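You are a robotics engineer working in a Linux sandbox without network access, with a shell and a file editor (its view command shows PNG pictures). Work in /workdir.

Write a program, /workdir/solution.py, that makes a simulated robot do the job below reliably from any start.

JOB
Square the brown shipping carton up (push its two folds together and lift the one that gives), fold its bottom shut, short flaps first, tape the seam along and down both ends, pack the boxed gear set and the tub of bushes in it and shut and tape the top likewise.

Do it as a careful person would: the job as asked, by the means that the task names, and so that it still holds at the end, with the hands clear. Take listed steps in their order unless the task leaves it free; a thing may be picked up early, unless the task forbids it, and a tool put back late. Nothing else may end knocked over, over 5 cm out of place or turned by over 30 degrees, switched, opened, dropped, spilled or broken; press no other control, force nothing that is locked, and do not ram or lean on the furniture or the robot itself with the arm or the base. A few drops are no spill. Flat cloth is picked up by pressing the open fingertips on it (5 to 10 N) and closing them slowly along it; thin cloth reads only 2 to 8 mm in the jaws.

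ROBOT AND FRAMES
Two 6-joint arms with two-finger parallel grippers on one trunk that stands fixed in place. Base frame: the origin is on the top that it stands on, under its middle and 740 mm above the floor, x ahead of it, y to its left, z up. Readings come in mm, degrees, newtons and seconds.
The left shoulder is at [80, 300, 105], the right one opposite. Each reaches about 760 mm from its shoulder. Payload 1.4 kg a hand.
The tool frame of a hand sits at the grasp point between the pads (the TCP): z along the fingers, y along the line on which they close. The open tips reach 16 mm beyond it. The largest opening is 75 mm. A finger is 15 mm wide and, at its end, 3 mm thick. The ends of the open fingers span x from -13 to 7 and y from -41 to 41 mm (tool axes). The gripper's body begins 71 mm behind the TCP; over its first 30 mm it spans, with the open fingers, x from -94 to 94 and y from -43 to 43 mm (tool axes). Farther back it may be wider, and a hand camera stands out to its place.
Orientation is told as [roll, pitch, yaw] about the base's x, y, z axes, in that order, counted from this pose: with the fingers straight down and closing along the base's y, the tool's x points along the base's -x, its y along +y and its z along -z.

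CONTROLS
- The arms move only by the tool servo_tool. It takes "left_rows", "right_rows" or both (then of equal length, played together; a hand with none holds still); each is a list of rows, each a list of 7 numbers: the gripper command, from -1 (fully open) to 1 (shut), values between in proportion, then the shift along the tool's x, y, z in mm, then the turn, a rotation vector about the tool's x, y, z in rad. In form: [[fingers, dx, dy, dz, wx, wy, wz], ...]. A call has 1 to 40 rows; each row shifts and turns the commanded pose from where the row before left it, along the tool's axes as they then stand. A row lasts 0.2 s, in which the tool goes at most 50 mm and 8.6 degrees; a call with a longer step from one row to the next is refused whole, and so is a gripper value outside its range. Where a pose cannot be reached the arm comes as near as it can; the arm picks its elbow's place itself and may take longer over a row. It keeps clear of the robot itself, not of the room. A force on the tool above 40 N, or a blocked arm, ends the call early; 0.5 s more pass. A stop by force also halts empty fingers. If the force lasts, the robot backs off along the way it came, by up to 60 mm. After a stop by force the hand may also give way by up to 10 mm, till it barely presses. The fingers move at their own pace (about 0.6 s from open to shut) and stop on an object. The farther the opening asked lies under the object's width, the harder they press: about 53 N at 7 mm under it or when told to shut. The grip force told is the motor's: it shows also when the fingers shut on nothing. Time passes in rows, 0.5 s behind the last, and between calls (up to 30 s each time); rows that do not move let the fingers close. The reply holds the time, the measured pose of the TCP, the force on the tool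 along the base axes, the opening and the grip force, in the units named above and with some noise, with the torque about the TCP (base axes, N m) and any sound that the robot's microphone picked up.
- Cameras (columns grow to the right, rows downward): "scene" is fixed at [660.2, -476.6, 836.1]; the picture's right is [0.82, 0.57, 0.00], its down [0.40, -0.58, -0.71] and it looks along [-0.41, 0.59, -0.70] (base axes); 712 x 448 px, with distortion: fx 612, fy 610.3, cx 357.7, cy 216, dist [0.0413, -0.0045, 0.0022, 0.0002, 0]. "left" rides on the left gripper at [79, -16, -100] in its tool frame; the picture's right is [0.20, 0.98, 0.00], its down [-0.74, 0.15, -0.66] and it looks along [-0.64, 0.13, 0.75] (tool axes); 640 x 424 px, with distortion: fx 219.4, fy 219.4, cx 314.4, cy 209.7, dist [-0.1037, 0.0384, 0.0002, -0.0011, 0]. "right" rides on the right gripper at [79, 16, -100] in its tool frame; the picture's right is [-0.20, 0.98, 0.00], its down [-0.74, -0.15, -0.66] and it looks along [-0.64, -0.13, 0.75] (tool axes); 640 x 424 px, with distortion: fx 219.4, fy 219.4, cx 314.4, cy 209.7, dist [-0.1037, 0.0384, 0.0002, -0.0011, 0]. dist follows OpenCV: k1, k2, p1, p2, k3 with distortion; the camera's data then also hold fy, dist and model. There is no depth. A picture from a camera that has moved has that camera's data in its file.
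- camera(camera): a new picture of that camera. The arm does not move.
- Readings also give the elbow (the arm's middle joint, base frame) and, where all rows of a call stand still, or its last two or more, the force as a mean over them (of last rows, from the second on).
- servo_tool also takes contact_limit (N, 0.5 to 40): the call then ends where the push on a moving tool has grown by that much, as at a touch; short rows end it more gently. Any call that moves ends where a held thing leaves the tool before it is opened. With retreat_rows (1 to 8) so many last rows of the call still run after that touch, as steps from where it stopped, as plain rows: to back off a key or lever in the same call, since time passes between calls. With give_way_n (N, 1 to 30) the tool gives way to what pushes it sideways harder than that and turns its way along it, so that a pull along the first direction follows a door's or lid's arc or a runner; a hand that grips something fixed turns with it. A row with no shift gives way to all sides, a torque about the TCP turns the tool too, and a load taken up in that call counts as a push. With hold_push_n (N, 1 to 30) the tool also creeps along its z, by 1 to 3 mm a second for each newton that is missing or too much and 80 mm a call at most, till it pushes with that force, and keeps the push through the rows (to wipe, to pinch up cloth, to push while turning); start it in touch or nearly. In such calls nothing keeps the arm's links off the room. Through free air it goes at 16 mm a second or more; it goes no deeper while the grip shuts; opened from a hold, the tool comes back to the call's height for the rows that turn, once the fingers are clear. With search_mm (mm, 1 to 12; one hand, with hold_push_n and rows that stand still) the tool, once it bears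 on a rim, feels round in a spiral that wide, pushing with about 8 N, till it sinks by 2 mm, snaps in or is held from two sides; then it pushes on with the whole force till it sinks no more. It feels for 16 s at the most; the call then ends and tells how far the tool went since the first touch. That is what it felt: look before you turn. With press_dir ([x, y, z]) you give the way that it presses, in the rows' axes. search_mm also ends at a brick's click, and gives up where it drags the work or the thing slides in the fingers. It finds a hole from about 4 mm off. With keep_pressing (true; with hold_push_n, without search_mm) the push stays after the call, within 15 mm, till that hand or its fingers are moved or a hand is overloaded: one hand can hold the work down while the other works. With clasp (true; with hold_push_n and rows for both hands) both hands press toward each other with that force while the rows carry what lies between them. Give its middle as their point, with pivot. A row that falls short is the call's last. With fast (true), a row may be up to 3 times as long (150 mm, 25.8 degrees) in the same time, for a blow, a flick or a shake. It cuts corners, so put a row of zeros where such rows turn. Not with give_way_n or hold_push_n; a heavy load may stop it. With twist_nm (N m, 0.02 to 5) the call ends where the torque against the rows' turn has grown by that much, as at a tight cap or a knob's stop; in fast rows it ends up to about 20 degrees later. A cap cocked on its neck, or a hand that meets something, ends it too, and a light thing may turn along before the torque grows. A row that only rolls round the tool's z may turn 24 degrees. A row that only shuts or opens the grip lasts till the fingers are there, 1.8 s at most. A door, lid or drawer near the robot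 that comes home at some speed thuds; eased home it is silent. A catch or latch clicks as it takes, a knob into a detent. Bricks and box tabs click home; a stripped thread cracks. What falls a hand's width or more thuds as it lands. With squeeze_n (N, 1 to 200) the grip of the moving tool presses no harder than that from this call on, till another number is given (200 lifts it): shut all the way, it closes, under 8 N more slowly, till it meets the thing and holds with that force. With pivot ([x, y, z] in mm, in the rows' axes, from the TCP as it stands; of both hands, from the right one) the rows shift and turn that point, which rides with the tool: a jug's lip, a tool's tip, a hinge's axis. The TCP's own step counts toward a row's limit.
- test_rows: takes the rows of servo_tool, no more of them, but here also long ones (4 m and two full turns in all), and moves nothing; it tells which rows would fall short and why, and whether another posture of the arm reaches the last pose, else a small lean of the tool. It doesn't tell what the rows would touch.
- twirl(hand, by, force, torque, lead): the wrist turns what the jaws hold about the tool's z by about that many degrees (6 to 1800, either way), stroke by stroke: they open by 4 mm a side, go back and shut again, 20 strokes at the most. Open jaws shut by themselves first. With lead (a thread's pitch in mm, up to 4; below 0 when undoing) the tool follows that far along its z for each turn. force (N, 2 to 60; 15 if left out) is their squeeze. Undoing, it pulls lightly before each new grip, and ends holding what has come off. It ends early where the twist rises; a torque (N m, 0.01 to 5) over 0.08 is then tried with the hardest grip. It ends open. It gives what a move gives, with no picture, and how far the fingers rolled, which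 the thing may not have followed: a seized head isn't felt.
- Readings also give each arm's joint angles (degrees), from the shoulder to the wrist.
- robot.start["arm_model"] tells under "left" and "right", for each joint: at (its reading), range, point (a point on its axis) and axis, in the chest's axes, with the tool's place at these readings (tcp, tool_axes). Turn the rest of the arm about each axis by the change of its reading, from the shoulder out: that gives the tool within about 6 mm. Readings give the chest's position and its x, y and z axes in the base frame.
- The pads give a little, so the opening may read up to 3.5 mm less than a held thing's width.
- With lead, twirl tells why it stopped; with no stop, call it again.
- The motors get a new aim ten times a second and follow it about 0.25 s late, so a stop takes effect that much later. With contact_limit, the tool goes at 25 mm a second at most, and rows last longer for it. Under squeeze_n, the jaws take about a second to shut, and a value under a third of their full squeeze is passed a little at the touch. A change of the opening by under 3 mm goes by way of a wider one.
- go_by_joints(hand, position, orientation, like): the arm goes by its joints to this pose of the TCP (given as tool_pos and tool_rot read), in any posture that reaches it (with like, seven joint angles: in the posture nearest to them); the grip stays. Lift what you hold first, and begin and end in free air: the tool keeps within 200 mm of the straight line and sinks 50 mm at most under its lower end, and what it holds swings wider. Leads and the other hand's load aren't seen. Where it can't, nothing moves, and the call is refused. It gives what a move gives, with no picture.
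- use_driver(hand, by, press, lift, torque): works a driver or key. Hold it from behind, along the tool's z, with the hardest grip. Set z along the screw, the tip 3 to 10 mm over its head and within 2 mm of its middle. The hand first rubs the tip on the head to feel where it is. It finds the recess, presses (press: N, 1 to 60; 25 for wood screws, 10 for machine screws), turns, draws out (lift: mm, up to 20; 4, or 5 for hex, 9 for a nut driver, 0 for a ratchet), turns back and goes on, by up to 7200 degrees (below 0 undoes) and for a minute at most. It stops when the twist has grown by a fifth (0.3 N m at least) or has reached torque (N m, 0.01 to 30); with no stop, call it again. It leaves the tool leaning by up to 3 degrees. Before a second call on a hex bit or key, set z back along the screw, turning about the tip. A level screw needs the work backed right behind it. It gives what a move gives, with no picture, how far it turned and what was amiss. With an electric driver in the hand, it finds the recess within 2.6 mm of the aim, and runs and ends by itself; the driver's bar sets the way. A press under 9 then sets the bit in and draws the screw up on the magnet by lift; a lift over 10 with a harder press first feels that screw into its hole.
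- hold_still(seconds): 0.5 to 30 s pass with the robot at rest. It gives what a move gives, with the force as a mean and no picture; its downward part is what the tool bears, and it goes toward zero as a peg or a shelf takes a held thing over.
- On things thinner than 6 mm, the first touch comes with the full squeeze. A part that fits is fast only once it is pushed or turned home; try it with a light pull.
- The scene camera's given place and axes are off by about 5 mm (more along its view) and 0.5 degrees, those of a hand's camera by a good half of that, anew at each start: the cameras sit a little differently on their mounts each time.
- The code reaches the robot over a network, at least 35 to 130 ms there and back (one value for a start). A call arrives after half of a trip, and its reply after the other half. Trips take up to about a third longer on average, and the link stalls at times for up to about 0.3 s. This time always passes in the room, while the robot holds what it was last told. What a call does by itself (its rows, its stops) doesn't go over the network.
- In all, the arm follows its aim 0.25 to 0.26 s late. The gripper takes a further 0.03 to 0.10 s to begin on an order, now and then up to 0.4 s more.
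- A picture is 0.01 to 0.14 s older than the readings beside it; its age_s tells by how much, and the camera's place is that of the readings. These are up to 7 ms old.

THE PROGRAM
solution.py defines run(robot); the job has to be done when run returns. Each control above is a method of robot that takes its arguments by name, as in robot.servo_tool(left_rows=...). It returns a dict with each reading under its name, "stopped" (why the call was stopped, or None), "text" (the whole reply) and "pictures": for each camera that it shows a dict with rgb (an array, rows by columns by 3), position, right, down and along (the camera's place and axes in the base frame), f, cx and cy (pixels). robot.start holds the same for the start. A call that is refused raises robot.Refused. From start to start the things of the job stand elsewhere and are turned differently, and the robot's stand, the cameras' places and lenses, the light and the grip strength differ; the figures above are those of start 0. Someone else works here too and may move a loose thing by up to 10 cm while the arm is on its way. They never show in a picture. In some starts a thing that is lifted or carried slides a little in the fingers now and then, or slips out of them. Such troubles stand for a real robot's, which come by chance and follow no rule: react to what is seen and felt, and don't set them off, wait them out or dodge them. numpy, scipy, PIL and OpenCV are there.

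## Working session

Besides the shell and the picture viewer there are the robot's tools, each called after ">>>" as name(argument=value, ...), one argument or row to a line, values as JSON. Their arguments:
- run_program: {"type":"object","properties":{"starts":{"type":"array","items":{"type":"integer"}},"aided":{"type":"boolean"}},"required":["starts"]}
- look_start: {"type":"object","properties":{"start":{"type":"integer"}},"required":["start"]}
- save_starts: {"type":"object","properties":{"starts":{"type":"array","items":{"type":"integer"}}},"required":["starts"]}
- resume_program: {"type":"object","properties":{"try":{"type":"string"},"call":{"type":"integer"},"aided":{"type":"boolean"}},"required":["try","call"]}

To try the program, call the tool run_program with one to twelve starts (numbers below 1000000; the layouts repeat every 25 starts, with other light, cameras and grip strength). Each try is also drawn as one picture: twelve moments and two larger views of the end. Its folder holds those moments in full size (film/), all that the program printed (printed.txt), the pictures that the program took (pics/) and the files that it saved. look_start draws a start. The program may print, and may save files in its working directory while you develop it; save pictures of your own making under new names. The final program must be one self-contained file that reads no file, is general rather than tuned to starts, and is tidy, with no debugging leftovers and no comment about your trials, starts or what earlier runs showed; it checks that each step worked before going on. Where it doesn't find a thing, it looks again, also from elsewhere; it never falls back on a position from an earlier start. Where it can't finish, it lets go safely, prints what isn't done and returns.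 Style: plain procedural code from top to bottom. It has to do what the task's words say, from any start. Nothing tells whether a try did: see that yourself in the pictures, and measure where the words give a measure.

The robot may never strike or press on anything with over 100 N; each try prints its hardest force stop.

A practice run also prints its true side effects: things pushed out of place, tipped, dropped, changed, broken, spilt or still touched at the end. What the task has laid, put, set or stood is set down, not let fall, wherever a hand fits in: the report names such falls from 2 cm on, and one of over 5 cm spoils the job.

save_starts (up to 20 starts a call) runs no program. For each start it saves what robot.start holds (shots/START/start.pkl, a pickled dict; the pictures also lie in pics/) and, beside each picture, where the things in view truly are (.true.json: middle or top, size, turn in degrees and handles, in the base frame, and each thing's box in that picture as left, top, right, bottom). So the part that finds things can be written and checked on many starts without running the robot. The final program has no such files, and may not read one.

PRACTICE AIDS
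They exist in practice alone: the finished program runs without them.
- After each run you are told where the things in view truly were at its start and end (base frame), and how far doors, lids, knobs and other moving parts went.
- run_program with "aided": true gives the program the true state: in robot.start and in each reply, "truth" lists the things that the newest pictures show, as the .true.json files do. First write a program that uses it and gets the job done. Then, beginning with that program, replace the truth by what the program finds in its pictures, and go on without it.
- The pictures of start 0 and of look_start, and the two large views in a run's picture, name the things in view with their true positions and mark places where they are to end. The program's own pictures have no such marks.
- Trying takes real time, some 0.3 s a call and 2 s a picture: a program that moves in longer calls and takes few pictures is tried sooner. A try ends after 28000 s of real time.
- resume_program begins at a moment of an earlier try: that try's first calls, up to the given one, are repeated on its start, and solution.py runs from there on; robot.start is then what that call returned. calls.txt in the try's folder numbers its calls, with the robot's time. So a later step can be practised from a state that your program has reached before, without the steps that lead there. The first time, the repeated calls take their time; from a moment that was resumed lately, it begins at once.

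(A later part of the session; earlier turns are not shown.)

```bash
cd /workdir && wc src/*.py && cat b.sh e.py r.py && cat src/a_base.py src/c_move.py
```

```text
   166    691   4558 src/a_base.py
    78    576   3617 src/b_see.py
   207   1138   8609 src/c_move.py
   174   1092   7983 src/d_plan.py
    74    477   3013 src/e_things.py
   294   2063  15539 src/f_look.py
   311   2209  15882 src/g_find.py
   206   1396   9810 src/h_work.py
   135    978   6664 src/i_turn.py
   139    901   6669 src/j_fold.py
   227   1370  10015 src/k_tape.py
   305   1790  13568 src/m_pack.py
   209    987   7833 src/p_job.py
   141    583   7756 src/x_dev.py
  2666  16251 121516 total
cat src/[a-w]_*.py src/x_dev.py e.py > solution.py
def trial(robot): steps(robot)
def sub(path,a,b,n=1):
    path='/workdir/src/'+path if '/' not in path else path
    import glob; path=glob.glob(path+'*')[0]
    s=open(path).read(); assert s.count(a)>=1,('missing',path,a); assert n==0 or s.count(a)==n,('count',s.count(a),a)
    open(path,'w').write(s.replace(a,b))
def redef(path,name,text):
    import glob,re; path=glob.glob('/workdir/src/'+path+'*')[0]; s=open(path).read()
    i=s.index('\ndef '+name+'(')+1; m=re.search(r'\n\n\n(?=\S)',s[i:]); j=i+m.start()+1 if m else len(s)
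    open(path,'w').write(s[:i]+text.strip('\n')+'\n'+s[j:] if text.strip() else s[:i]+s[j+2:])
def add(path,text):
    import glob; path=glob.glob('/workdir/src/'+path+'*')[0]; s=open(path).read()
    open(path,'w').write(s.rstrip('\n')+'\n\n\n'+text.strip('\n')+'\n')
from functools import partial

import cv2
import numpy as np
from scipy.ndimage import gaussian_filter
from scipy.spatial.transform import Rotation

HANDS = ("left", "right")
SIDE = {"left": 1.0, "right": -1.0}
OTHER = {"left": "right", "right": "left"}
EX, EY, EZ = np.eye(3)
DOWN = np.diag([-1.0, 1.0, -1.0])

S = {}  # the robot, its last readings and all that is known of the room


class Trouble(Exception):
    """A step could not be done."""


class NoWay(Trouble):
    """A pose cannot be reached; nothing has moved."""


# ---------------------------------------------------------------- frames

def unit(v):
    v = np.asarray(v, float)
    return v / np.linalg.norm(v, axis=-1, keepdims=True)


def wrap(deg):
    return (deg + 180.0) % 360.0 - 180.0


def sin(deg):
    return np.sin(np.radians(deg))


def cos(deg):
    return np.cos(np.radians(deg))


def atan2(y, x):
    return np.degrees(np.arctan2(y, x))


def rx(deg):
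    c, s = cos(deg), sin(deg)
    return np.array([[1, 0, 0], [0, c, -s], [0, s, c]])


def ry(deg):
    c, s = cos(deg), sin(deg)
    return np.array([[c, 0, s], [0, 1, 0], [-s, 0, c]])


def rz(deg):
    c, s = cos(deg), sin(deg)
    return np.array([[c, -s, 0], [s, c, 0], [0, 0, 1]])


def turn(vector):
    """Rotation matrix of a rotation vector in radians."""
    return cv2.Rodrigues(np.asarray(vector, float))[0]


def turn_vector(R):
    return Rotation.from_matrix(R).as_rotvec()


def frame(p=(0, 0, 0), R=None):
    T = np.eye(4)
    T[:3, 3] = p
    if R is not None:
        T[:3, :3] = R
    return T


def inv(T):
    return frame(-T[:3, :3].T @ T[:3, 3], T[:3, :3].T)


def at(T, points):
    """Points given in the frame T, told in its parent frame."""
    return np.asarray(points, float) @ T[:3, :3].T + T[:3, 3]


def between(A, B, t):
    R = A[:3, :3] @ turn(t * turn_vector(A[:3, :3].T @ B[:3, :3]))
    return frame(A[:3, 3] + t * (B[:3, 3] - A[:3, 3]), R)


def apart(A, B):
    """Distance (mm) and angle (degrees) between two poses."""
    c = (np.trace(A[:3, :3].T @ B[:3, :3]) - 1) / 2
    return np.linalg.norm(A[:3, 3] - B[:3, 3]), np.degrees(np.arccos(np.clip(c, -1, 1)))


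def pointing(z, x):
    """Tool axes with the fingers along z and the camera's side toward x."""
    z = unit(z)
    y = unit(np.cross(z, x))
    return np.column_stack([np.cross(y, z), y, z])


# ---------------------------------------------------------------- kinematics

UPPER, FORE, FORE_BEND, WRIST = 264.0, 252.2, 13.76, 74.0
TCP, TIP = np.array([44.0, 0.0, 166.3]), np.array([0.0, 0.0, 15.0])
Q_MIN = np.array([-148.0, -88.0, 2.0, -88.0, -88.0, -118.0])
Q_MAX = np.array([148.0, 118.0, 175.0, 88.0, 88.0, 118.0])


def foot(hand):
    return np.array([60.0, 300.0 * SIDE[hand], 105.0])


def chain(hand, q):
    """Tool pose, and a point and the axis of each joint."""
    R1 = rz(q[0])
    shoulder = foot(hand) + 20.0 * R1[:, 0]
    elbow = shoulder + UPPER * (R1 @ ry(q[1]))[:, 2]
    fore = elbow + FORE * (R1 @ ry(q[1] + q[2] - FORE_BEND))[:, 2]
    R4 = R1 @ ry(q[1] + q[2] + q[3])
    wrist = fore + WRIST * R4[:, 2]
    R = R4 @ rx(-q[4]) @ rz(q[5])
    points = np.array([foot(hand), shoulder, elbow, fore, wrist, wrist])
    axes = np.array([EZ, R1[:, 1], R1[:, 1], R1[:, 1], -R4[:, 0], R[:, 2]])
    return frame(wrist + R @ TCP, R), points, axes


def fk(hand, q):
    return chain(hand, q)[0]


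def ik(hand, T):
    """Joint angles for a tool pose, and how many degrees the tightest joint has to spare."""
    R = T[:3, :3]
    w = T[:3, 3] - R @ TCP - foot(hand)
    q1 = atan2(w[1], w[0])
    L = rz(-q1) @ R
    q5 = np.degrees(np.arcsin(np.clip(L[1, 2], -1, 1)))
    pitch = (atan2(L[0, 2], L[2, 2]) + 40.0) % 360.0 - 40.0
    M = rx(q5) @ ry(-pitch) @ L
    r = np.hypot(w[0], w[1]) - 20.0 - WRIST * sin(pitch)
    z = w[2] - WRIST * cos(pitch)
    c = (r * r + z * z - UPPER ** 2 - FORE ** 2) / (2 * UPPER * FORE)
    bend = np.degrees(np.arccos(np.clip(c, -1, 1)))
    q2 = atan2(r, z) - atan2(FORE * sin(bend), UPPER + FORE * cos(bend))
    q3 = bend + FORE_BEND
    q = np.array([q1, q2, q3, pitch - q2 - q3, q5, atan2(M[1, 0], M[0, 0])])
    spare = min((q - Q_MIN).min(), (Q_MAX - q).min(), bend - 10.0 - 100.0 * max(c - 1, 0))
    return q, spare


def joints(hand):
    a = S["now"][hand + "_joint angles"]
    s = SIDE[hand]
    return np.array([-s * a[0], a[1], a[3], a[4], s * (a[5] - 90.0), -s * a[6]])


def read_pose(hand):
    R = Rotation.from_euler("xyz", S["now"][hand + "_tool_rot"], degrees=True).as_matrix()
    return frame(S["now"][hand + "_tool_pos"], R @ DOWN)


# ---------------------------------------------------------------- where the arms truly are

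STIFFNESS = np.radians([80.0, 80.0, 80.0, 10.0, 10.0, 10.0])  # N m a degree
DRAG = np.array([0.33, 0.22, 0.27, 0.85, 0.9, 0.8])  # degrees by which a moving joint without load trails
MID_POSTURE = np.array([0.0, 0.0, 100.0, 70.0, 0.0, 0.0])


def nudge(x):
    """A small change of pose from three shifts (mm) and three turns (degrees)."""
    return frame(x[:3], turn(np.radians(x[3:6])))


def joint_torques(hand, q, force, point=(0, 0, 0), torque=(0, 0, 0)):
    """Torques in the joints from a force (base axes) at a point of the tool."""
    T, p, a = chain(hand, q)
    return ((np.cross(at(T, point) - p, force) / 1000.0 + torque) * a).sum(1)


def weight_torques(hand, q):
    T, p, a = chain(hand, q)
    middles = np.array([p[0], (p[1] + p[2]) / 2, (p[2] + p[3]) / 2, (p[3] + p[4]) / 2 + 40 * a[4], p[4],
                        at(T, [-40, 0, -95])])
    weights = np.triu(np.tile([0.0, 11.8, 9.8, 4.4, 3.4, 6.9], (6, 1)))
    lever = weights @ middles - weights.sum(1)[:, None] * p
    return (lever[:, 0] * a[:, 1] - lever[:, 1] * a[:, 0]) / 1000.0


def error_terms(hand, q, trailing=np.zeros(6)):
    """What the joints' errors grow with: nothing, load, play, the last move's way, and the angle."""
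    g = weight_torques(hand, q)
    return np.array([np.ones(6), g, np.tanh(g / 0.03), np.tanh(3 * trailing),
                     sin(q - MID_POSTURE), cos(q - MID_POSTURE) - 1])


def stand(hand, errors):
    return frame(foot(hand)) @ nudge(errors[6]) @ frame(-foot(hand))


def true_fk(hand, q, terms=None, errors=None):
    errors = S["errors"][hand] if errors is None else errors
    terms = error_terms(hand, q) if terms is None else terms
    return stand(hand, errors) @ fk(hand, q + (terms * errors[:6]).sum(0))


def true_ik(hand, T):
    errors = S["errors"][hand]
    q, spare = ik(hand, inv(stand(hand, errors)) @ T)
    q = q - (error_terms(hand, q) * errors[:6]).sum(0)
    return q, min(spare + 6.0, (q - Q_MIN).min(), (Q_MAX - q).min())


def tool(hand):
    q = joints(hand)
    return true_fk(hand, q, error_terms(hand, q, S["told"][hand] - q))


def aim(hand):
    return true_fk(hand, S["aim"][hand])


def opening(hand):
    return S["now"][hand + "_opening"]


# ---------------------------------------------------------------- moving

def take_over(hand):
    """Go on from the pose that is read, which the robot holds after a stop."""
    S["cmd"][hand] = read_pose(hand)
    S["told"][hand] = joints(hand)
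    S["aim"][hand] = joints(hand)
    S["trim"][hand] = np.zeros(6)
    S["way"][hand] = np.zeros(6)
    S["push"][hand] = np.zeros(6)


def drag(hand, q):
    return DRAG + 0.145 * np.abs(weight_torques(hand, q) + lead(hand, q, S["push"][hand]) * STIFFNESS)


def lead(hand, q, push):
    """Degrees by which the command must lead q to bear the load and to give the push."""
    weight, middle = S["load"][hand]
    torques = joint_torques(hand, q, weight * EZ, middle) + joint_torques(hand, q, push[:3], S["tip"][hand], push[3:])
    return torques / STIFFNESS - 0.03 * weight_torques(hand, q)


def send(told, **options):
    """Command lists of joint angles for one hand or both."""
    count = max(len(qs) for qs in told.values())
    last = {h: S["told"][h] for h in told}
    pose = {h: S["cmd"][h] for h in told}
    steps = []
    for k in range(count):
        goal = {h: np.clip(qs[min(k, len(qs) - 1)], Q_MIN + 2.5, Q_MAX - 2.5) for h, qs in told.items()}
        for parts in range(1, 60):
            qs = [{h: last[h] + (goal[h] - last[h]) * (i + 1) / parts for h in told} for i in range(parts)]
            poses = [{h: fk(h, q[h]) for h in told} for q in qs]
            far, angle = np.max([apart(a[h], b[h]) for a, b in zip([pose] + poses, poses) for h in told], axis=0)
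            if far < 48 and angle < 8.3:
                break
        steps += zip(qs, poses)
        last, pose = goal, poses[-1]
    for k in range(0, len(steps), 40):
        rows = {h + "_rows": [] for h in told}
        for q, T in steps[k:k + 40]:
            for h in told:
                D = inv(S["cmd"][h]) @ T[h]
                rows[h + "_rows"].append([1 - S["jaws"][h] / 37.5, *D[:3, 3].tolist(), *turn_vector(D[:3, :3]).tolist()])
                S["cmd"][h], S["told"][h] = T[h], q[h]
        S["now"] = S["robot"].servo_tool(**rows, **options)
        S["heard"] += "".join(line for line in S["now"]["text"].split("\n") if line.startswith("heard"))
        if S["now"]["stopped"] or "out of reach" in S["now"]["text"]:
            for h in told:
                take_over(h)
            raise Trouble("the robot stopped short (%s)" % (S["now"]["stopped"] or "out of reach"))


def follow(paths, pushes=None, **options):
    """Take the hands through lists of joint angles, leading them for friction, load and push."""
    told = {}
    for h, path in paths.items():
        wanted = np.asarray((pushes or {}).get(h, S["push"][h]), float)
        wanted = np.pad(wanted, [(0, 0)] * (wanted.ndim - 1) + [(0, 6 - wanted.shape[-1])])
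        if wanted.ndim == 1:
            wanted = np.linspace(S["push"][h], wanted, len(path) + 1)[1:]
        told[h] = []
        for q, push in zip(path, wanted):
            S["way"][h] = np.clip(S["way"][h] + (q - S["aim"][h]) / 0.3, -1, 1)
            S["aim"][h], S["push"][h] = q, push
            told[h].append(q + drag(h, q) * S["way"][h] + S["trim"][h] + lead(h, q, push))
    send(told, **options)


def through(paths, pushes=None, **options):
    """Take the hands through lists of tool poses."""
    solved = {h: [true_ik(h, T) for T in path] for h, path in paths.items()}
    if min(spare for path in solved.values() for _, spare in path) < -4:
        raise NoWay("a pose is out of reach")
    follow({h: [q for q, _ in path] for h, path in solved.items()}, pushes, **options)


def straight(goals, step=25.0, pushes=None, least=1, **options):
    """Move the tools in straight lines, by so many mm a row."""
    start = {h: aim(h) for h in goals}
    far, angle = np.max([apart(start[h], T) for h, T in goals.items()], axis=0)
    n = int(max(least, np.ceil(far / step), np.ceil(angle / min(7.0, step / 2))))
    through({h: [between(start[h], T, (i + 1) / n) for i in range(n)] for h, T in goals.items()}, pushes, **options)


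def settle(*hands, within=1.5, tries=3):
    """Trim the commands till free hands rest where they are aimed."""
    for _ in range(tries):
        off = [h for h in hands if apart(fk(h, joints(h)) @ frame(S["tip"][h]), fk(h, S["aim"][h]) @ frame(S["tip"][h]))[0] > within]
        if not off:
            return
        for h in off:
            miss = S["aim"][h] - joints(h)
            way = np.where(np.abs(miss) > 0.12, np.sign(miss), S["way"][h])
            S["trim"][h] += np.clip(miss, -3, 3) * np.where(way * S["way"][h] > 0.9, 0.9, 0.3)
            S["way"][h] = way
        follow({h: [S["aim"][h]] for h in off})


def jaws(widths, **options):
    """Open or shut the fingers to these widths."""
    S["jaws"].update(widths)
    send({h: [S["told"][h]] * 2 for h in widths}, **options)


def wait(seconds):
    S["now"] = S["robot"].hold_still(seconds=seconds)


def felt_torques(hand):
    """Torques in the joints from what the hand pushes on, beyond its load and the friction."""
    q = joints(hand)
    return (S["told"][hand] - q - lead(hand, q, np.zeros(6)) - drag(hand, q) * S["way"][hand]) * STIFFNESS


def felt_push(hand):
    """The force with which the hand's working point pushes."""
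    q = joints(hand)
    J = np.column_stack([joint_torques(hand, q, e, S["tip"][hand]) for e in np.eye(3)])
    doubt = drag(hand, q) * STIFFNESS
    A = J / doubt[:, None]
    return np.linalg.solve(A.T @ A + 0.01 * np.eye(3), A.T @ (felt_torques(hand) / doubt))


def begin(robot):
    S.update(robot=robot, now=robot.start, taped=[], fetched=[], heard="")
    for name in ("cmd", "told", "aim", "trim", "way", "push", "jaws", "load", "tip", "errors", "held", "things", "tint", "eyes", "holds"):
        S[name] = {}
    for h in HANDS:
        take_over(h)
        S["jaws"][h], S["load"][h], S["tip"][h] = 75.0, (0.0, np.zeros(3)), np.zeros(3)
        S["errors"][h], S["held"][h], S["holds"][h] = np.zeros((8, 6)), np.zeros((0, 4)), None
    S["errors"]["scene"] = np.zeros(6)


def anchor(hand):
    """Make the robot's commanded pose a known one."""
    T = S["cmd"][hand]
    angles = Rotation.from_matrix(T[:3, :3] @ DOWN).as_euler("xyz", degrees=True)
    S["now"] = S["robot"].go_by_joints(hand=hand, position=T[:3, 3].tolist(), orientation=angles.tolist())
```

```bash
cd /workdir && cat src/d_plan.py src/p_job.py src/x_dev.py
```

```text
# ---------------------------------------------------------------- keeping clear

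POLE = drum(np.eye(4), 26, 0, 900, 4) + drum(np.eye(4), 45, 0, 90, 4) + [block(np.eye(4), [-70, -70, 600], [70, 70, 1200])]
HAND_BALLS = 2 * len(FINGER_BALLS) + len(PALM_BALLS)
FOREARM, UPPER_ARM, FIXED = -13, -9, -5  # where these parts begin among an arm's balls
RANDOM = np.random.default_rng(0)


def ball_gap(a, b):
    return (np.linalg.norm(a[:, None, :3] - b[None, :, :3], axis=2) - a[:, None, 3] - b[None, :, 3]).min()


def block_gaps(balls, blocks):
    """For each ball, its distance from the nearest of the boxes."""
    T, half = np.array([b[0] for b in blocks]), np.array([b[1] for b in blocks])
    d = np.abs((balls[None, :, :3] - T[:, None, :3, 3]) @ T[:, :3, :3]) - half[:, None]
    return (np.linalg.norm(np.maximum(d, 0), axis=2) + np.minimum(d.max(2), 0)).min(0) - balls[:, 3]


def body(hand, q, width=None):
    """Balls where an arm truly is, and those of what it holds."""
    errors = S["errors"][hand]
    q, base = q + errors[0], stand(hand, errors)
    balls = arm_balls(hand, q, max(S["jaws"][hand], opening(hand)) if width is None else width)
    balls[:, :3] = at(base, balls[:, :3])
    held = S["held"][hand].copy()
    if len(held):
        held[:, :3] = at(base @ fk(hand, q), held[:, :3])
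    return balls, held


def own_gap(balls):
    """How far a hand keeps from its own arm."""
    return min(ball_gap(balls[:HAND_BALLS + 2], balls[UPPER_ARM:]), ball_gap(balls[HAND_BALLS - 2:HAND_BALLS], balls[FOREARM:UPPER_ARM]))


def room(hand, ignore=(), other=None, width=None):
    """A function that tells how many mm an arm at given joint angles keeps from everything."""
    blocks = POLE + [b for name, thing in S["things"].items() if name not in ignore for b in thing]
    mate = np.vstack(body(OTHER[hand], S["aim"][OTHER[hand]] if other is None else other))
    skip = 8 if "table" in ignore else 0

    def gap(q):
        balls, held = body(hand, q, width)
        moving = np.vstack([balls[:FIXED], held])
        low = balls[skip:FIXED] if skip else moving
        return min(block_gaps(moving, blocks).min(), (low[:, 2] - low[:, 3]).min(), own_gap(balls),
                   ball_gap(held, balls[FOREARM:]) if len(held) else 1e3,
                   1e3 if "arm" in ignore else ball_gap(moving, mate))

    return gap


def route(hand, start, goal, gap, margin):
    """Joint angles to pass on a free way from start to goal."""
    ends = [(q, gap(q)) for q in (start, goal)]

    def free(a, b):
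        t, span = 0.0, np.abs(b - a) @ [8.0, 8.0, 8.0, 5.0, 4.0, 3.0] + 1e-6
        while t < 1:
            q = a + t * (b - a)
            need = min([margin] + [g - 3 + 0.5 * np.abs(q - end).max() for end, g in ends])
            spare = gap(q) - need
            if spare < 0 or np.abs(ik(hand, fk(hand, q))[0] - q).max() > 1:
                return False
            t += max(spare, 15.0) / span
        return True

    if free(start, goal):
        return [start, goal]
    low = np.array([min(start[0], goal[0]) - 35, -55, 50, -60, -65, -112])
    high = np.array([max(start[0], goal[0]) + 35, 45, 155, 84, 65, 112])
    trees = [[(start, -1)], [(goal, -1)]]
    for k in range(1500):
        tree, facing = trees[k % 2], trees[1 - k % 2]
        target = np.clip(RANDOM.uniform(low, high), Q_MIN + 4, Q_MAX - 4)
        i = int(np.argmin([np.linalg.norm(q - target) for q, _ in tree]))
        new = tree[i][0] + (target - tree[i][0]) * min(1.0, RANDOM.uniform(10, 50) / np.linalg.norm(target - tree[i][0]))
        if not free(new, tree[i][0]):
            continue
        tree.append((new, i))
        j = int(np.argmin([np.linalg.norm(q - new) for q, _ in facing]))
        if free(new, facing[j][0]):
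            halves = []
            for nodes, n in ((tree, len(tree) - 1), (facing, j)):
                halves.append([])
                while n >= 0:
                    halves[-1].append(nodes[n][0])
                    n = nodes[n][1]
            way = halves[k % 2][::-1] + halves[1 - k % 2]
            for _ in range(25):
                a, b = np.sort(RANDOM.uniform(0, len(way) - 1, 2))
                qa, qb = (way[int(t)] + t % 1 * (way[int(t) + 1] - way[int(t)]) for t in (a, b))
                if int(a) < int(b) and free(qa, qb):
                    way = way[:int(a) + 1] + [qa, qb] + way[int(b) + 1:]
            return way
    raise NoWay("the %s arm finds no free way" % hand)


def travel(hand, goal, ignore=(), margin=22.0, pace=1.0):
    """Take a hand through free air to a pose or to joint angles."""
    if np.ndim(goal) == 2:
        goal, spare = true_ik(hand, goal)
        if spare < -3:
            raise NoWay("a pose is out of the %s arm's reach" % hand)
    if np.abs(joints(hand) - S["aim"][hand]).max() > 3.5:
        say('ANCHOR', hand, joints(hand) - S["aim"][hand])  #D
        anchor(hand)
    way = route(hand, S["aim"][hand], goal, room(hand, ignore), margin)
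    fine = np.vstack([np.linspace(a, b, int(np.abs(b - a).max() / 3) + 2) for a, b in zip(way, way[1:])])
    poses = [fk(hand, q) for q in fine]
    costs = np.array([apart(a, b) for a, b in zip(poses, poses[1:])]) / [36.0, 7.0]
    rows = np.r_[0, np.cumsum(np.maximum(costs.max(1), np.abs(np.diff(fine, axis=0)).max(1) / 7.0) + 1e-9)] / pace
    steps = np.r_[0.45, np.ones(int(rows[-1])), 0.45, 0.15]
    marks = np.cumsum(steps) / steps.sum() * rows[-1]
    S["trim"][hand], S["push"][hand] = np.zeros(6), np.zeros(6)
    follow({hand: np.column_stack([np.interp(marks, rows, column) for column in fine.T])})


def lean(azimuth, tilt, roll):
    """Tool axes: the fingers tilt from straight down toward an azimuth; without roll the camera is on top."""
    return rz(azimuth) @ ry(-tilt) @ rz(180 + roll) @ DOWN


def tip_at(point, R):
    return frame(point, R) @ frame(-TIP)


def ease(hand, T, shapes, width=0.0, mate=None, ignore=None):
    """How well a pose at work suits an arm: the least of its clearances, in mm."""
    q, spare = true_ik(hand, T)
    balls, _ = body(hand, q, width)
    others = POLE + [b for name, thing in S["things"].items() if name not in ("carton", ignore) for b in thing]
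    gaps = [2.0 * spare - 8, block_gaps(balls[:FIXED], others).min(), (balls[8:FIXED, 2] - balls[8:FIXED, 3]).min() + 8,
            min(own_gap(balls), ball_gap(balls[:FIXED], balls[FIXED:] * [1, -1, 1, 1])) - 4]
    if shapes:
        gaps.append(block_gaps(balls[10:FIXED], shapes).min() + 8)
    if mate is not None:
        gaps.append(ball_gap(balls[:FIXED], mate) + 4)
    return np.array(gaps)


def touching(point, R, way):
    """The pose in which the fingertips, moving that way, just meet a face at the point."""
    corners = np.array([[x, y, 16.0] for x in (-12, 7) for y in (-3, 3)]) - TIP
    corners = corners @ R.T
    share = np.exp((corners @ way - (corners @ way).max()) / 1.5)
    return tip_at(point - share @ corners / share.sum(), R)


def easiest(hand, choices, path, shapes, width=0.0, mates=None, enough=20.0, least=-1e3):
    """The first choice whose path(choice) suits the arm well among the shapes at each pose, or else the best."""
    best = (-np.inf, None)
    for choice in choices:
        poses = path(choice)
        score = min(2.0 * ik(hand, T)[1] for T in poses)
        for T, near, mate in zip(poses, shapes, mates or [None] * len(poses)):
            if score > best[0]:
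                score = min(score, ease(hand, T, near, width, mate).min())
        if score > best[0]:
            best = (score, choice)
        if score > enough:
            break
    say('easiest', hand, round(best[0]), np.array(best[1]))  #D
    if best[0] < least:
        raise NoWay("the %s hand has no room" % hand)
    return best[1]


def leans(azimuths, tilts, rolls):
    """All blends of these angles, those that stand early in the lists first."""
    ranked = sorted(np.ndindex(len(azimuths), len(tilts), len(rolls)), key=sum)
    return [(azimuths[i], tilts[j], rolls[k]) for i, j, k in ranked]


# ---------------------------------------------------------------- the job

def plan_places():
    """Choose where to square, turn and tape the carton: as far out as the table and the leaflet allow."""
    side = np.sign(S["box"]["T"][1, 0])

    def fits(T, a, b, bearing):
        rim = np.column_stack([at(T, border(a, b, 5)), np.zeros(32)])
        return block_gaps(rim, POLE + S["things"].get("leaflet", [])).min() > 12 and inside_table(at(T, [bearing, 0, 0])) > 0

    def gun_gets_by(station):
        things, wanted = S["things"], grips("gun", True)
        S["things"] = {"leaflet": things.get("leaflet", []), "carton": carton_blocks(bent(carton(shifted(station, 123 * EZ), 90), range(4), 55))}
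        room_enough = best_grip("left", "gun", S["gun"], wanted)[1] > 2 or best_move("left", "gun", wanted, [])[0] > 9
        S["things"] = things
        return room_enough

    for t in (0, 0.15, 0.3, 0.45, 0.6, 0.8, 1):
        S["station"] = spot(250 - 49 * t, 90 + 45 * t, 40 + 10 * t)
        if fits(S["station"], END, WIDE / 2 + CARD, END) and (t > 0.5 or gun_gets_by(S["station"])):
            break
    for x in np.arange(235, 199, -5):
        S["bench"] = spot(x, 30 * side, 90 * side)
        if fits(S["bench"], (LONG + WIDE) / 2, HIGH / 2 + FLAP, 0) and inside_table([x + 75, 0, 0]) > 0:
            break
    S["stand"] = spot(x, 76, 90)
    S["work area"] = [block(S["bench"], [-315, -125, 0], [235, 125, 200]), block(np.eye(4), [90, -130, 0], [x + 160, 265, 200]),
                      block(S["station"], [-280, -45, 0], [0, 45, 200]), block(S["station"], [-130, -100, 0], [150, 100, 200])]
    S["packer"] = {"gear set": "left" if S["gear set"][1, 3] > 40 else "right", "tub": "left"}
    say('places', S["station"][:2, 3], x)  #D


def clear_table():
    """Put the goods out of the way, each in reach of the hand that will pack it."""
    plan_places()
    for name in sorted(GOODS, key=lambda name: max(best_grip(h, name, S[name], grips(name))[1] for h in HANDS) < 8):
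        try:
            hand_to(S["packer"][name], name, grips(name, True), S["work area"])
        except NoWay:
            S["packer"][name] = OTHER[S["packer"][name]] if name == "gear set" else "left"
            hand_to(S["packer"][name], name, grips(name, name == "gear set"), S["work area"])


def square():
    for _ in range(9):
        box = observe()
        off = inv(low_fold(flat_at(S["bench"]))) @ low_fold(box)
        far, angle = np.hypot(off[0, 3] - np.clip(off[0, 3], 0, 70 * (box["angle"] > 30)), off[1, 3]), abs(yaw_of(off))
        slack = 1 + (box["angle"] > 10)
        if box["angle"] > 73:
            return
        if far < 14 * slack and angle < 4.5 * slack:
            square_up()
        elif far < 60 and angle < 15:
            drag_flat(S["bench"], 2)
        else:
            drag_flat(shifted(S["bench"], -22 * EX), 1)
    raise Trouble("the walls do not stay up")


def bring_carton(place, within=8.0, degrees=4.0):
    """Carry the carton till it is seen at the place."""
    for _ in range(4):
        far, angle = apart(S["box"]["T"], brought_to(place))
        if far < within and angle < degrees:
            return
        carry(place)
        observe()
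        within, degrees = within + 3, degrees + 1
    raise Trouble("the carton does not come to its place")


def stand_carton(up):
    """Turn the carton between the hands till its bottom (up is 1) or its top (-1) is up."""
    place = S["stand"]
    for _ in range(4):
        if up * S["box"]["T"][2, 2] > 0.5:
            return
        bring_carton(place, 22, 5)
        before, axis = S["box"], up * S["box"]["T"][:3, 2]
        quarter_turn(-np.sign(axis[0]) if abs(axis[0]) > 0.5 else 1, place)
        observe([before])
    raise Trouble("the carton does not turn over")


def fold_shut(place, overbend):
    """Fold the side that is up shut, first the short flaps at the place; overbend tells how far they can be pushed in."""
    jams = overbend < 140
    for _ in range(8):
        short, long = (S["box"]["flaps"][list(flaps_on_top(pair).values())] for pair in ((0, 1), (2, 3)))
        if long.min() > 40:
            return
        if abs(S["box"]["angle"] - 90) > 13:
            true_up(place)
        elif short.min() < 65 and long.max() < 20:
            bring_carton(place, *((14, 6) if jams else (25, 14)))
            fold_short(overbend)
        else:
            bring_carton(S["station"], 14, 6)
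            if jams and long.max() < 33:
                trap_short_flaps()
            else:
                fold_long()
                jams = True
        observe()
    raise Trouble("the flaps do not stay folded")


def fold_bottom():
    stand_carton(1)
    fold_shut(S["stand"], 150)


def fold_top():
    observe()
    fold_shut(S["station"], 128)


def tape():
    flaps = loose_flaps(S["box"])
    if flaps:
        bring_carton(S["station"], 10, 4)
        fetch("left", "gun", grips("gun", True))
        bring_gun()
        measure_grip()
        hold_flaps()
        shut, whole = S["box"], tape_seam()
        note_carton(bent(shut, flaps[:2], 90 if whole else 55))
        put("left", S["gun"])
        if not is_taped(shut, whole):
            raise Trouble("the tape does not lie along the seam and down both ends")
        S["taped"] += flaps
    return_gun()


def turn_over():
    stand_carton(-1)
    bring_carton(S["station"], 14, 5)


def return_gun():
    place = S["gun's place"]
    far, angle = apart(S["gun"], place)
    if far > 25 or angle > 12:
        hand = "left" if place[1, 3] > 0 else "right"
        fetch(hand, "gun", [g for g in grips("gun") if grip_ease(hand, place @ g, "gun") > 8] or [best_grip(hand, "gun", place, grips("gun"))[0]])
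        put(hand, place)


STEPS = [("find the things", look_round), ("clear the table's middle", clear_table), ("square the carton up", square),
         ("fold the bottom shut", fold_bottom), ("tape the bottom", tape), ("turn the carton over", turn_over),
         ("pack the gear set", partial(pack, "gear set", 0)), ("pack the tub", partial(pack, "tub", 180)),
         ("fold the top shut", fold_top), ("tape the top", tape)]


def back_off(hand):
    """Stop pushing and draw the hand back from what it touches."""
    follow({hand: [S["aim"][hand]] * 2}, {hand: NO_PUSH})
    T, gap = aim(hand), room(hand)
    away = unit((T[:3, 3] - (S["box"]["T"][:3, 3] if "box" in S else 0)) * [1, 1, 0] + 20 * EZ)
    ways = [true_ik(hand, shifted(T, d * unit(way))) for d in (30, 60) for way in (away, away + EZ, EZ, EZ - T[:3, 2], -T[:3, 2])]
    best = max([S["aim"][hand]] + [q for q, spare in ways if spare > 0], key=lambda q: min(gap(q), 35))
    follow({hand: np.linspace(S["aim"][hand], best, 6)})
    anchor(hand)


def let_go():
    """Free both hands, set down what they hold, and look again at all that may have moved."""
    for hand in HANDS:
        back_off(hand)
    for hand in HANDS:
        name = S["holds"][hand]
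        if name and holds_on(hand):
            put(hand, S[name])
        elif name:
            release(hand, name)
            seek(name)
    if "table" in S:
        observe()


def attempt(name, step):
    """Do a step; True if it worked."""
    try:
        step()
    except (Trouble, S["robot"].Refused) as why:
        where()  #D
        print("Could not %s: %s" % (name, why))
        return False
    return True


def run(robot):
    begin(robot)
    draw_postures()
    for hand in HANDS:
        anchor(hand)
    for k, (name, step) in enumerate(STEPS):
        for _ in range(3):
            if attempt(name, step):
                break
            attempt("let go", let_go)
        else:
            print("Not done: " + ", ".join(name for name, _ in STEPS[k:]))
            break
    for hand in HANDS:
        attempt("take the %s hand clear" % hand, partial(travel, hand, HOME))

import pickle, time, copy, sys, traceback
np.set_printoptions(suppress=True,linewidth=220,precision=1)
LOG=[]; OUT=open('out.txt','w')
def say(*a): print(*a,file=OUT); OUT.flush()
class Counted:
    def __init__(s,robot,n=0): s.r=robot; s.n=n; s.start=robot.start; s.Refused=robot.Refused; s.truth=robot.start.get('truth')
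    def __getattr__(s,name):
        def f(**k):
            r=getattr(s.r,name)(**k); s.n+=1; s.truth=r.get('truth',s.truth)
            extra=[l for l in r['text'].split('\n') if not l.startswith(('t:','left_','right_','chest','left joints','right joints','stops so'))]
            extra=[l for l in extra if not ('rip' in l or 'snap' in l)]
            if extra and name!='camera': say('  !',s.n,str(extra)[:400])
            F=[round(float(np.linalg.norm(r.get(h+'_ft_force',0)))) for h in HANDS]
            if max(F)>25 and name!='camera': say('  F',s.n,F,[f.name for f in traceback.extract_stack() if f.name not in ('send','follow','through','straight','f')][-1])
            return r
        return f
def mark(name):
    pickle.dump((S['robot'].n,{k:v for k,v in S.items() if k not in('robot',)}),open(f'state_{name}.pkl','wb')); say('MARK',name,'call',S['robot'].n,'t',S['now']['t'])
def restore(robot,path):
    n,st=pickle.load(open(path,'rb')); S['taped']=[]; S['fetched']=[]; S.update(st); 'bench' in S and S.setdefault('stand',spot(S['bench'][0,3],85,90)); S['robot']=Counted(robot,n)
def snap(*cams,tag=''):
    for c in cams:
        r=S['robot'].camera(camera=c); p=dict(r['pictures'][c])
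        LOG.append(dict(cam=c,tag=tag,pic=p,now={k:v for k,v in S['now'].items() if k not in('pictures','text','truth')},truth=r.get('truth'),told=dict(S['told'])))
    return p
def dump(): pickle.dump(LOG,open('log.pkl','wb'))
def truth(): return {t['name'].replace('brown shipping carton','c'):t for t in S['robot'].truth}
def tell(tag=''):
    T=truth(); s=''
    for n in sorted(T):
        t=T[n]
        if 'now' in t and (abs(t['now'])>1 and 'back wall' not in n): s+=' '+''.join(w[0] for w in n.split()[1:])+'=%.1f'%t['now']
        elif n=='c' or (n=='red tape gun' and t['centre'][2]>32): s+=f" {n[:3]}{[int(x) for x in t['centre']]} y{t.get('yaw')} t{t.get('tilt')}"
    say('   T',tag,s)
def show(h,tag=''):
    n=S['now']; tip=frame(S['tip'][h]); A=aim(h)@tip; T=tool(h)@tip
    extra=[l for l in n['text'].split('\n') if not l.startswith(('t:','left_','right_','chest','left joints','right joints','stops so'))]
    say(tag,S['robot'].n,n['t'],h[0],'aim',A[:3,3].round(0),'d',(T-A)[:3,3].round(1),'push',felt_push(h).round(1),n[h+'_opening'],extra or '')
def cal9():
    for h in HANDS:
        z=np.load(f'/workdir/v/cal9_{h}.npy').reshape(8,6); S['errors'][h]=z[[0,2,3,4,5,6,7,1]]
LIMIT=2800
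def watchdog():
    import threading, os, faulthandler
    def bark():
        say('WATCHDOG'); faulthandler.dump_traceback(file=OUT); OUT.flush()
        try: dump()
        finally: os._exit(3)
    t=threading.Timer(LIMIT,bark); t.daemon=True; t.start(); return t
def run(robot):
    dog=watchdog(); t0=time.time()
    try: trial(robot)
    except Exception: where()
    dump(); dog.cancel(); import resource; u=resource.getrusage(0); say('real',round(time.time()-t0),'cpu',round(u.ru_utime),'MB',u.ru_maxrss//1000)
def ang():
    T=truth(); return [T[n]['now'] for n in ('c left wall','c right wall') if n in T][0]

WALLS=['left','right','front','back']
def true_box(T=None):
    T=T or truth(); names=[f'c {w} wall' for w in WALLS]+[f'c {w} {e} flap' for e in ('bottom','top') for w in WALLS]; names[2]='c'
    old=S.setdefault('tb',dict(a=2.,f=np.zeros(8)))
    for n in names[:2]:
        if n in T: old['a']=T[n]['now']
    if names[3] in T: old['a']=180-T[names[3]]['now']
    for k in range(8):
        if names[4+k] in T: old['f'][k]=T[names[4+k]]['now']
    B=carton_blocks(carton(np.eye(4),old['a'],old['f'])); I=[i for i,n in enumerate(names) if n in T]
    P=np.array([B[i][0][:3,3] for i in I]); Q=np.array([T[names[i]]['centre'] for i in I])
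    R=Rotation.align_vectors(Q-Q.mean(0),P-P.mean(0))[0].as_matrix()
    return carton(frame(Q.mean(0)-R@P.mean(0),R),old['a'],old['f'])
def like(b,guess):
    return min([b,spun(b)],key=lambda c:apart(c['T'],guess['T'])[1])
def tell(tag=''):
    b=true_box(); b=like(b,S['box']) if 'box' in S else b
    e=Rotation.from_matrix(b['T'][:3,:3]).as_euler('xyz',degrees=True)
    say('   T',tag,b['T'][:3,3].round(0),'rpy',e.round(0),'a',round(b['angle'],1),b['flaps'].round(0))
def true_find(guess=None):
    return note_carton(like(true_box(),guess or S['box']))
_through=through
def through(paths,pushes=None,**o):
    n=max(len(p) for p in paths.values()); m=S.get('split')
    if not m or n<=m+2: return _through(paths,pushes,**o)
    for i in range(0,n,m):
        ok=_through({h:p[i:i+m] for h,p in paths.items()},pushes and {h:(p[i:i+m] if np.ndim(p)==2 else p) for h,p in pushes.items()},**o)
        S.get('each',lambda:[show(h,' .') for h in paths])()
        [snap(c) for c in S.get('cams',['scene'])]; tell()
    return ok
def onwalls(pair=(0,1)):
    b=like(true_box(),S['box'])
    say('  on',*[at(inv(wall_frames(b)[k]),tip(h)).round(0) for h,k in facing_walls(b,pair).items()])
def gun(h='left'):
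    T=truth(); t=T.get('red tape gun')
    if t:
        G=tool(h)@inv(S['grip']); say('   G centre',at(inv(G),t['centre']).round(0),'handle',at(inv(G),t['handles'][0]).round(0),'torques',(felt_torques(h)*100).round(0))
def others():
    for n,t in truth().items():
        if not n.startswith(('c','blue','boxed','tub','red tape gun')): say('   O',t)
def true_grip(h='left'):
    t=truth()['red tape gun']; G=tool(h)@inv(S['grip']); c=at(inv(G),t['centre']); d=c-at(inv(G),t['handles'][0])
    R=ry(atan2(-d[2],d[0])); in_hand(h,inv(frame(c-R@[0,0,29],R))@S['grip'])
def log(c):
    n=S['now']; p=dict(n['pictures'][c]); p['png']=cv2.imencode('.png',np.asarray(p.pop('rgb'),np.uint8))[1]
    LOG.append(dict(cam=c,tag=S.get('stage',''),call=S['robot'].n,pic=p,now={k:v for k,v in n.items() if k not in('pictures','text','truth')},truth=n.get('truth'),told=dict(S['told']),
        S=copy.deepcopy({k:S[k] for k in S if k not in ('robot','now','postures','eyes','each')})))
def snap(*cams,tag=''): return take(*cams)


def judge(b,share):
    if b is None: return say('   V none')
    t=like(true_box(),b); 
    say('   V',round(share,2),b['T'][:3,3].round(0),'yaw',round(yaw_of(b['T'])),'a',round(b['angle']),b['flaps'].round(0),'| err',(b['T']-t['T'])[:3,3].round(0),round(apart(b['T'],t['T'])[1],1),round(b['angle']-t['angle'],1),(b['flaps']-t['flaps']).round(0).astype(int))
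def steps(robot,first=0,last=99,state=None,tries=3):
    if state is True: pass
    elif state: restore(robot,f'/workdir/runs/{state}/state_{first}.pkl')
    else:
        begin(Counted(robot)); draw_postures()
        for h in HANDS: anchor(h)
    for k,(name,step) in list(enumerate(STEPS))[first:last]:
        S['stage']=k
        for _ in range(tries):
            if attempt(name,step): break
            if tries>1: attempt("let go", let_go)
        else: return
        mark(k+1)
    if last==99:
        for hand in HANDS: attempt("clear", partial(travel, hand, HOME))
        take('scene'); tell()


def where():
    e=sys.exc_info(); say('EXC',repr(e[1])[:200],' > '.join(f'{f.name}:{f.lineno}' for f in traceback.extract_tb(e[2])[-9:]))


def restore_log(robot,run,k,call):
    restore(robot,f'/workdir/runs/{run}/state_{k}.pkl')
    e=[e for e in pickle.load(open(f'/workdir/runs/{run}/log.pkl','rb')) if e['call']==call][0]
    S.update(e['S']); S['now']={**e['now'],**robot.start}; S['robot'].n=call
    if 'aim' in e['S']: return
    for h in HANDS:
        take_over(h); S['told'][h]=e['told'][h]; S['cmd'][h]=fk(h,e['told'][h]); S['jaws'][h]=opening(h)
```

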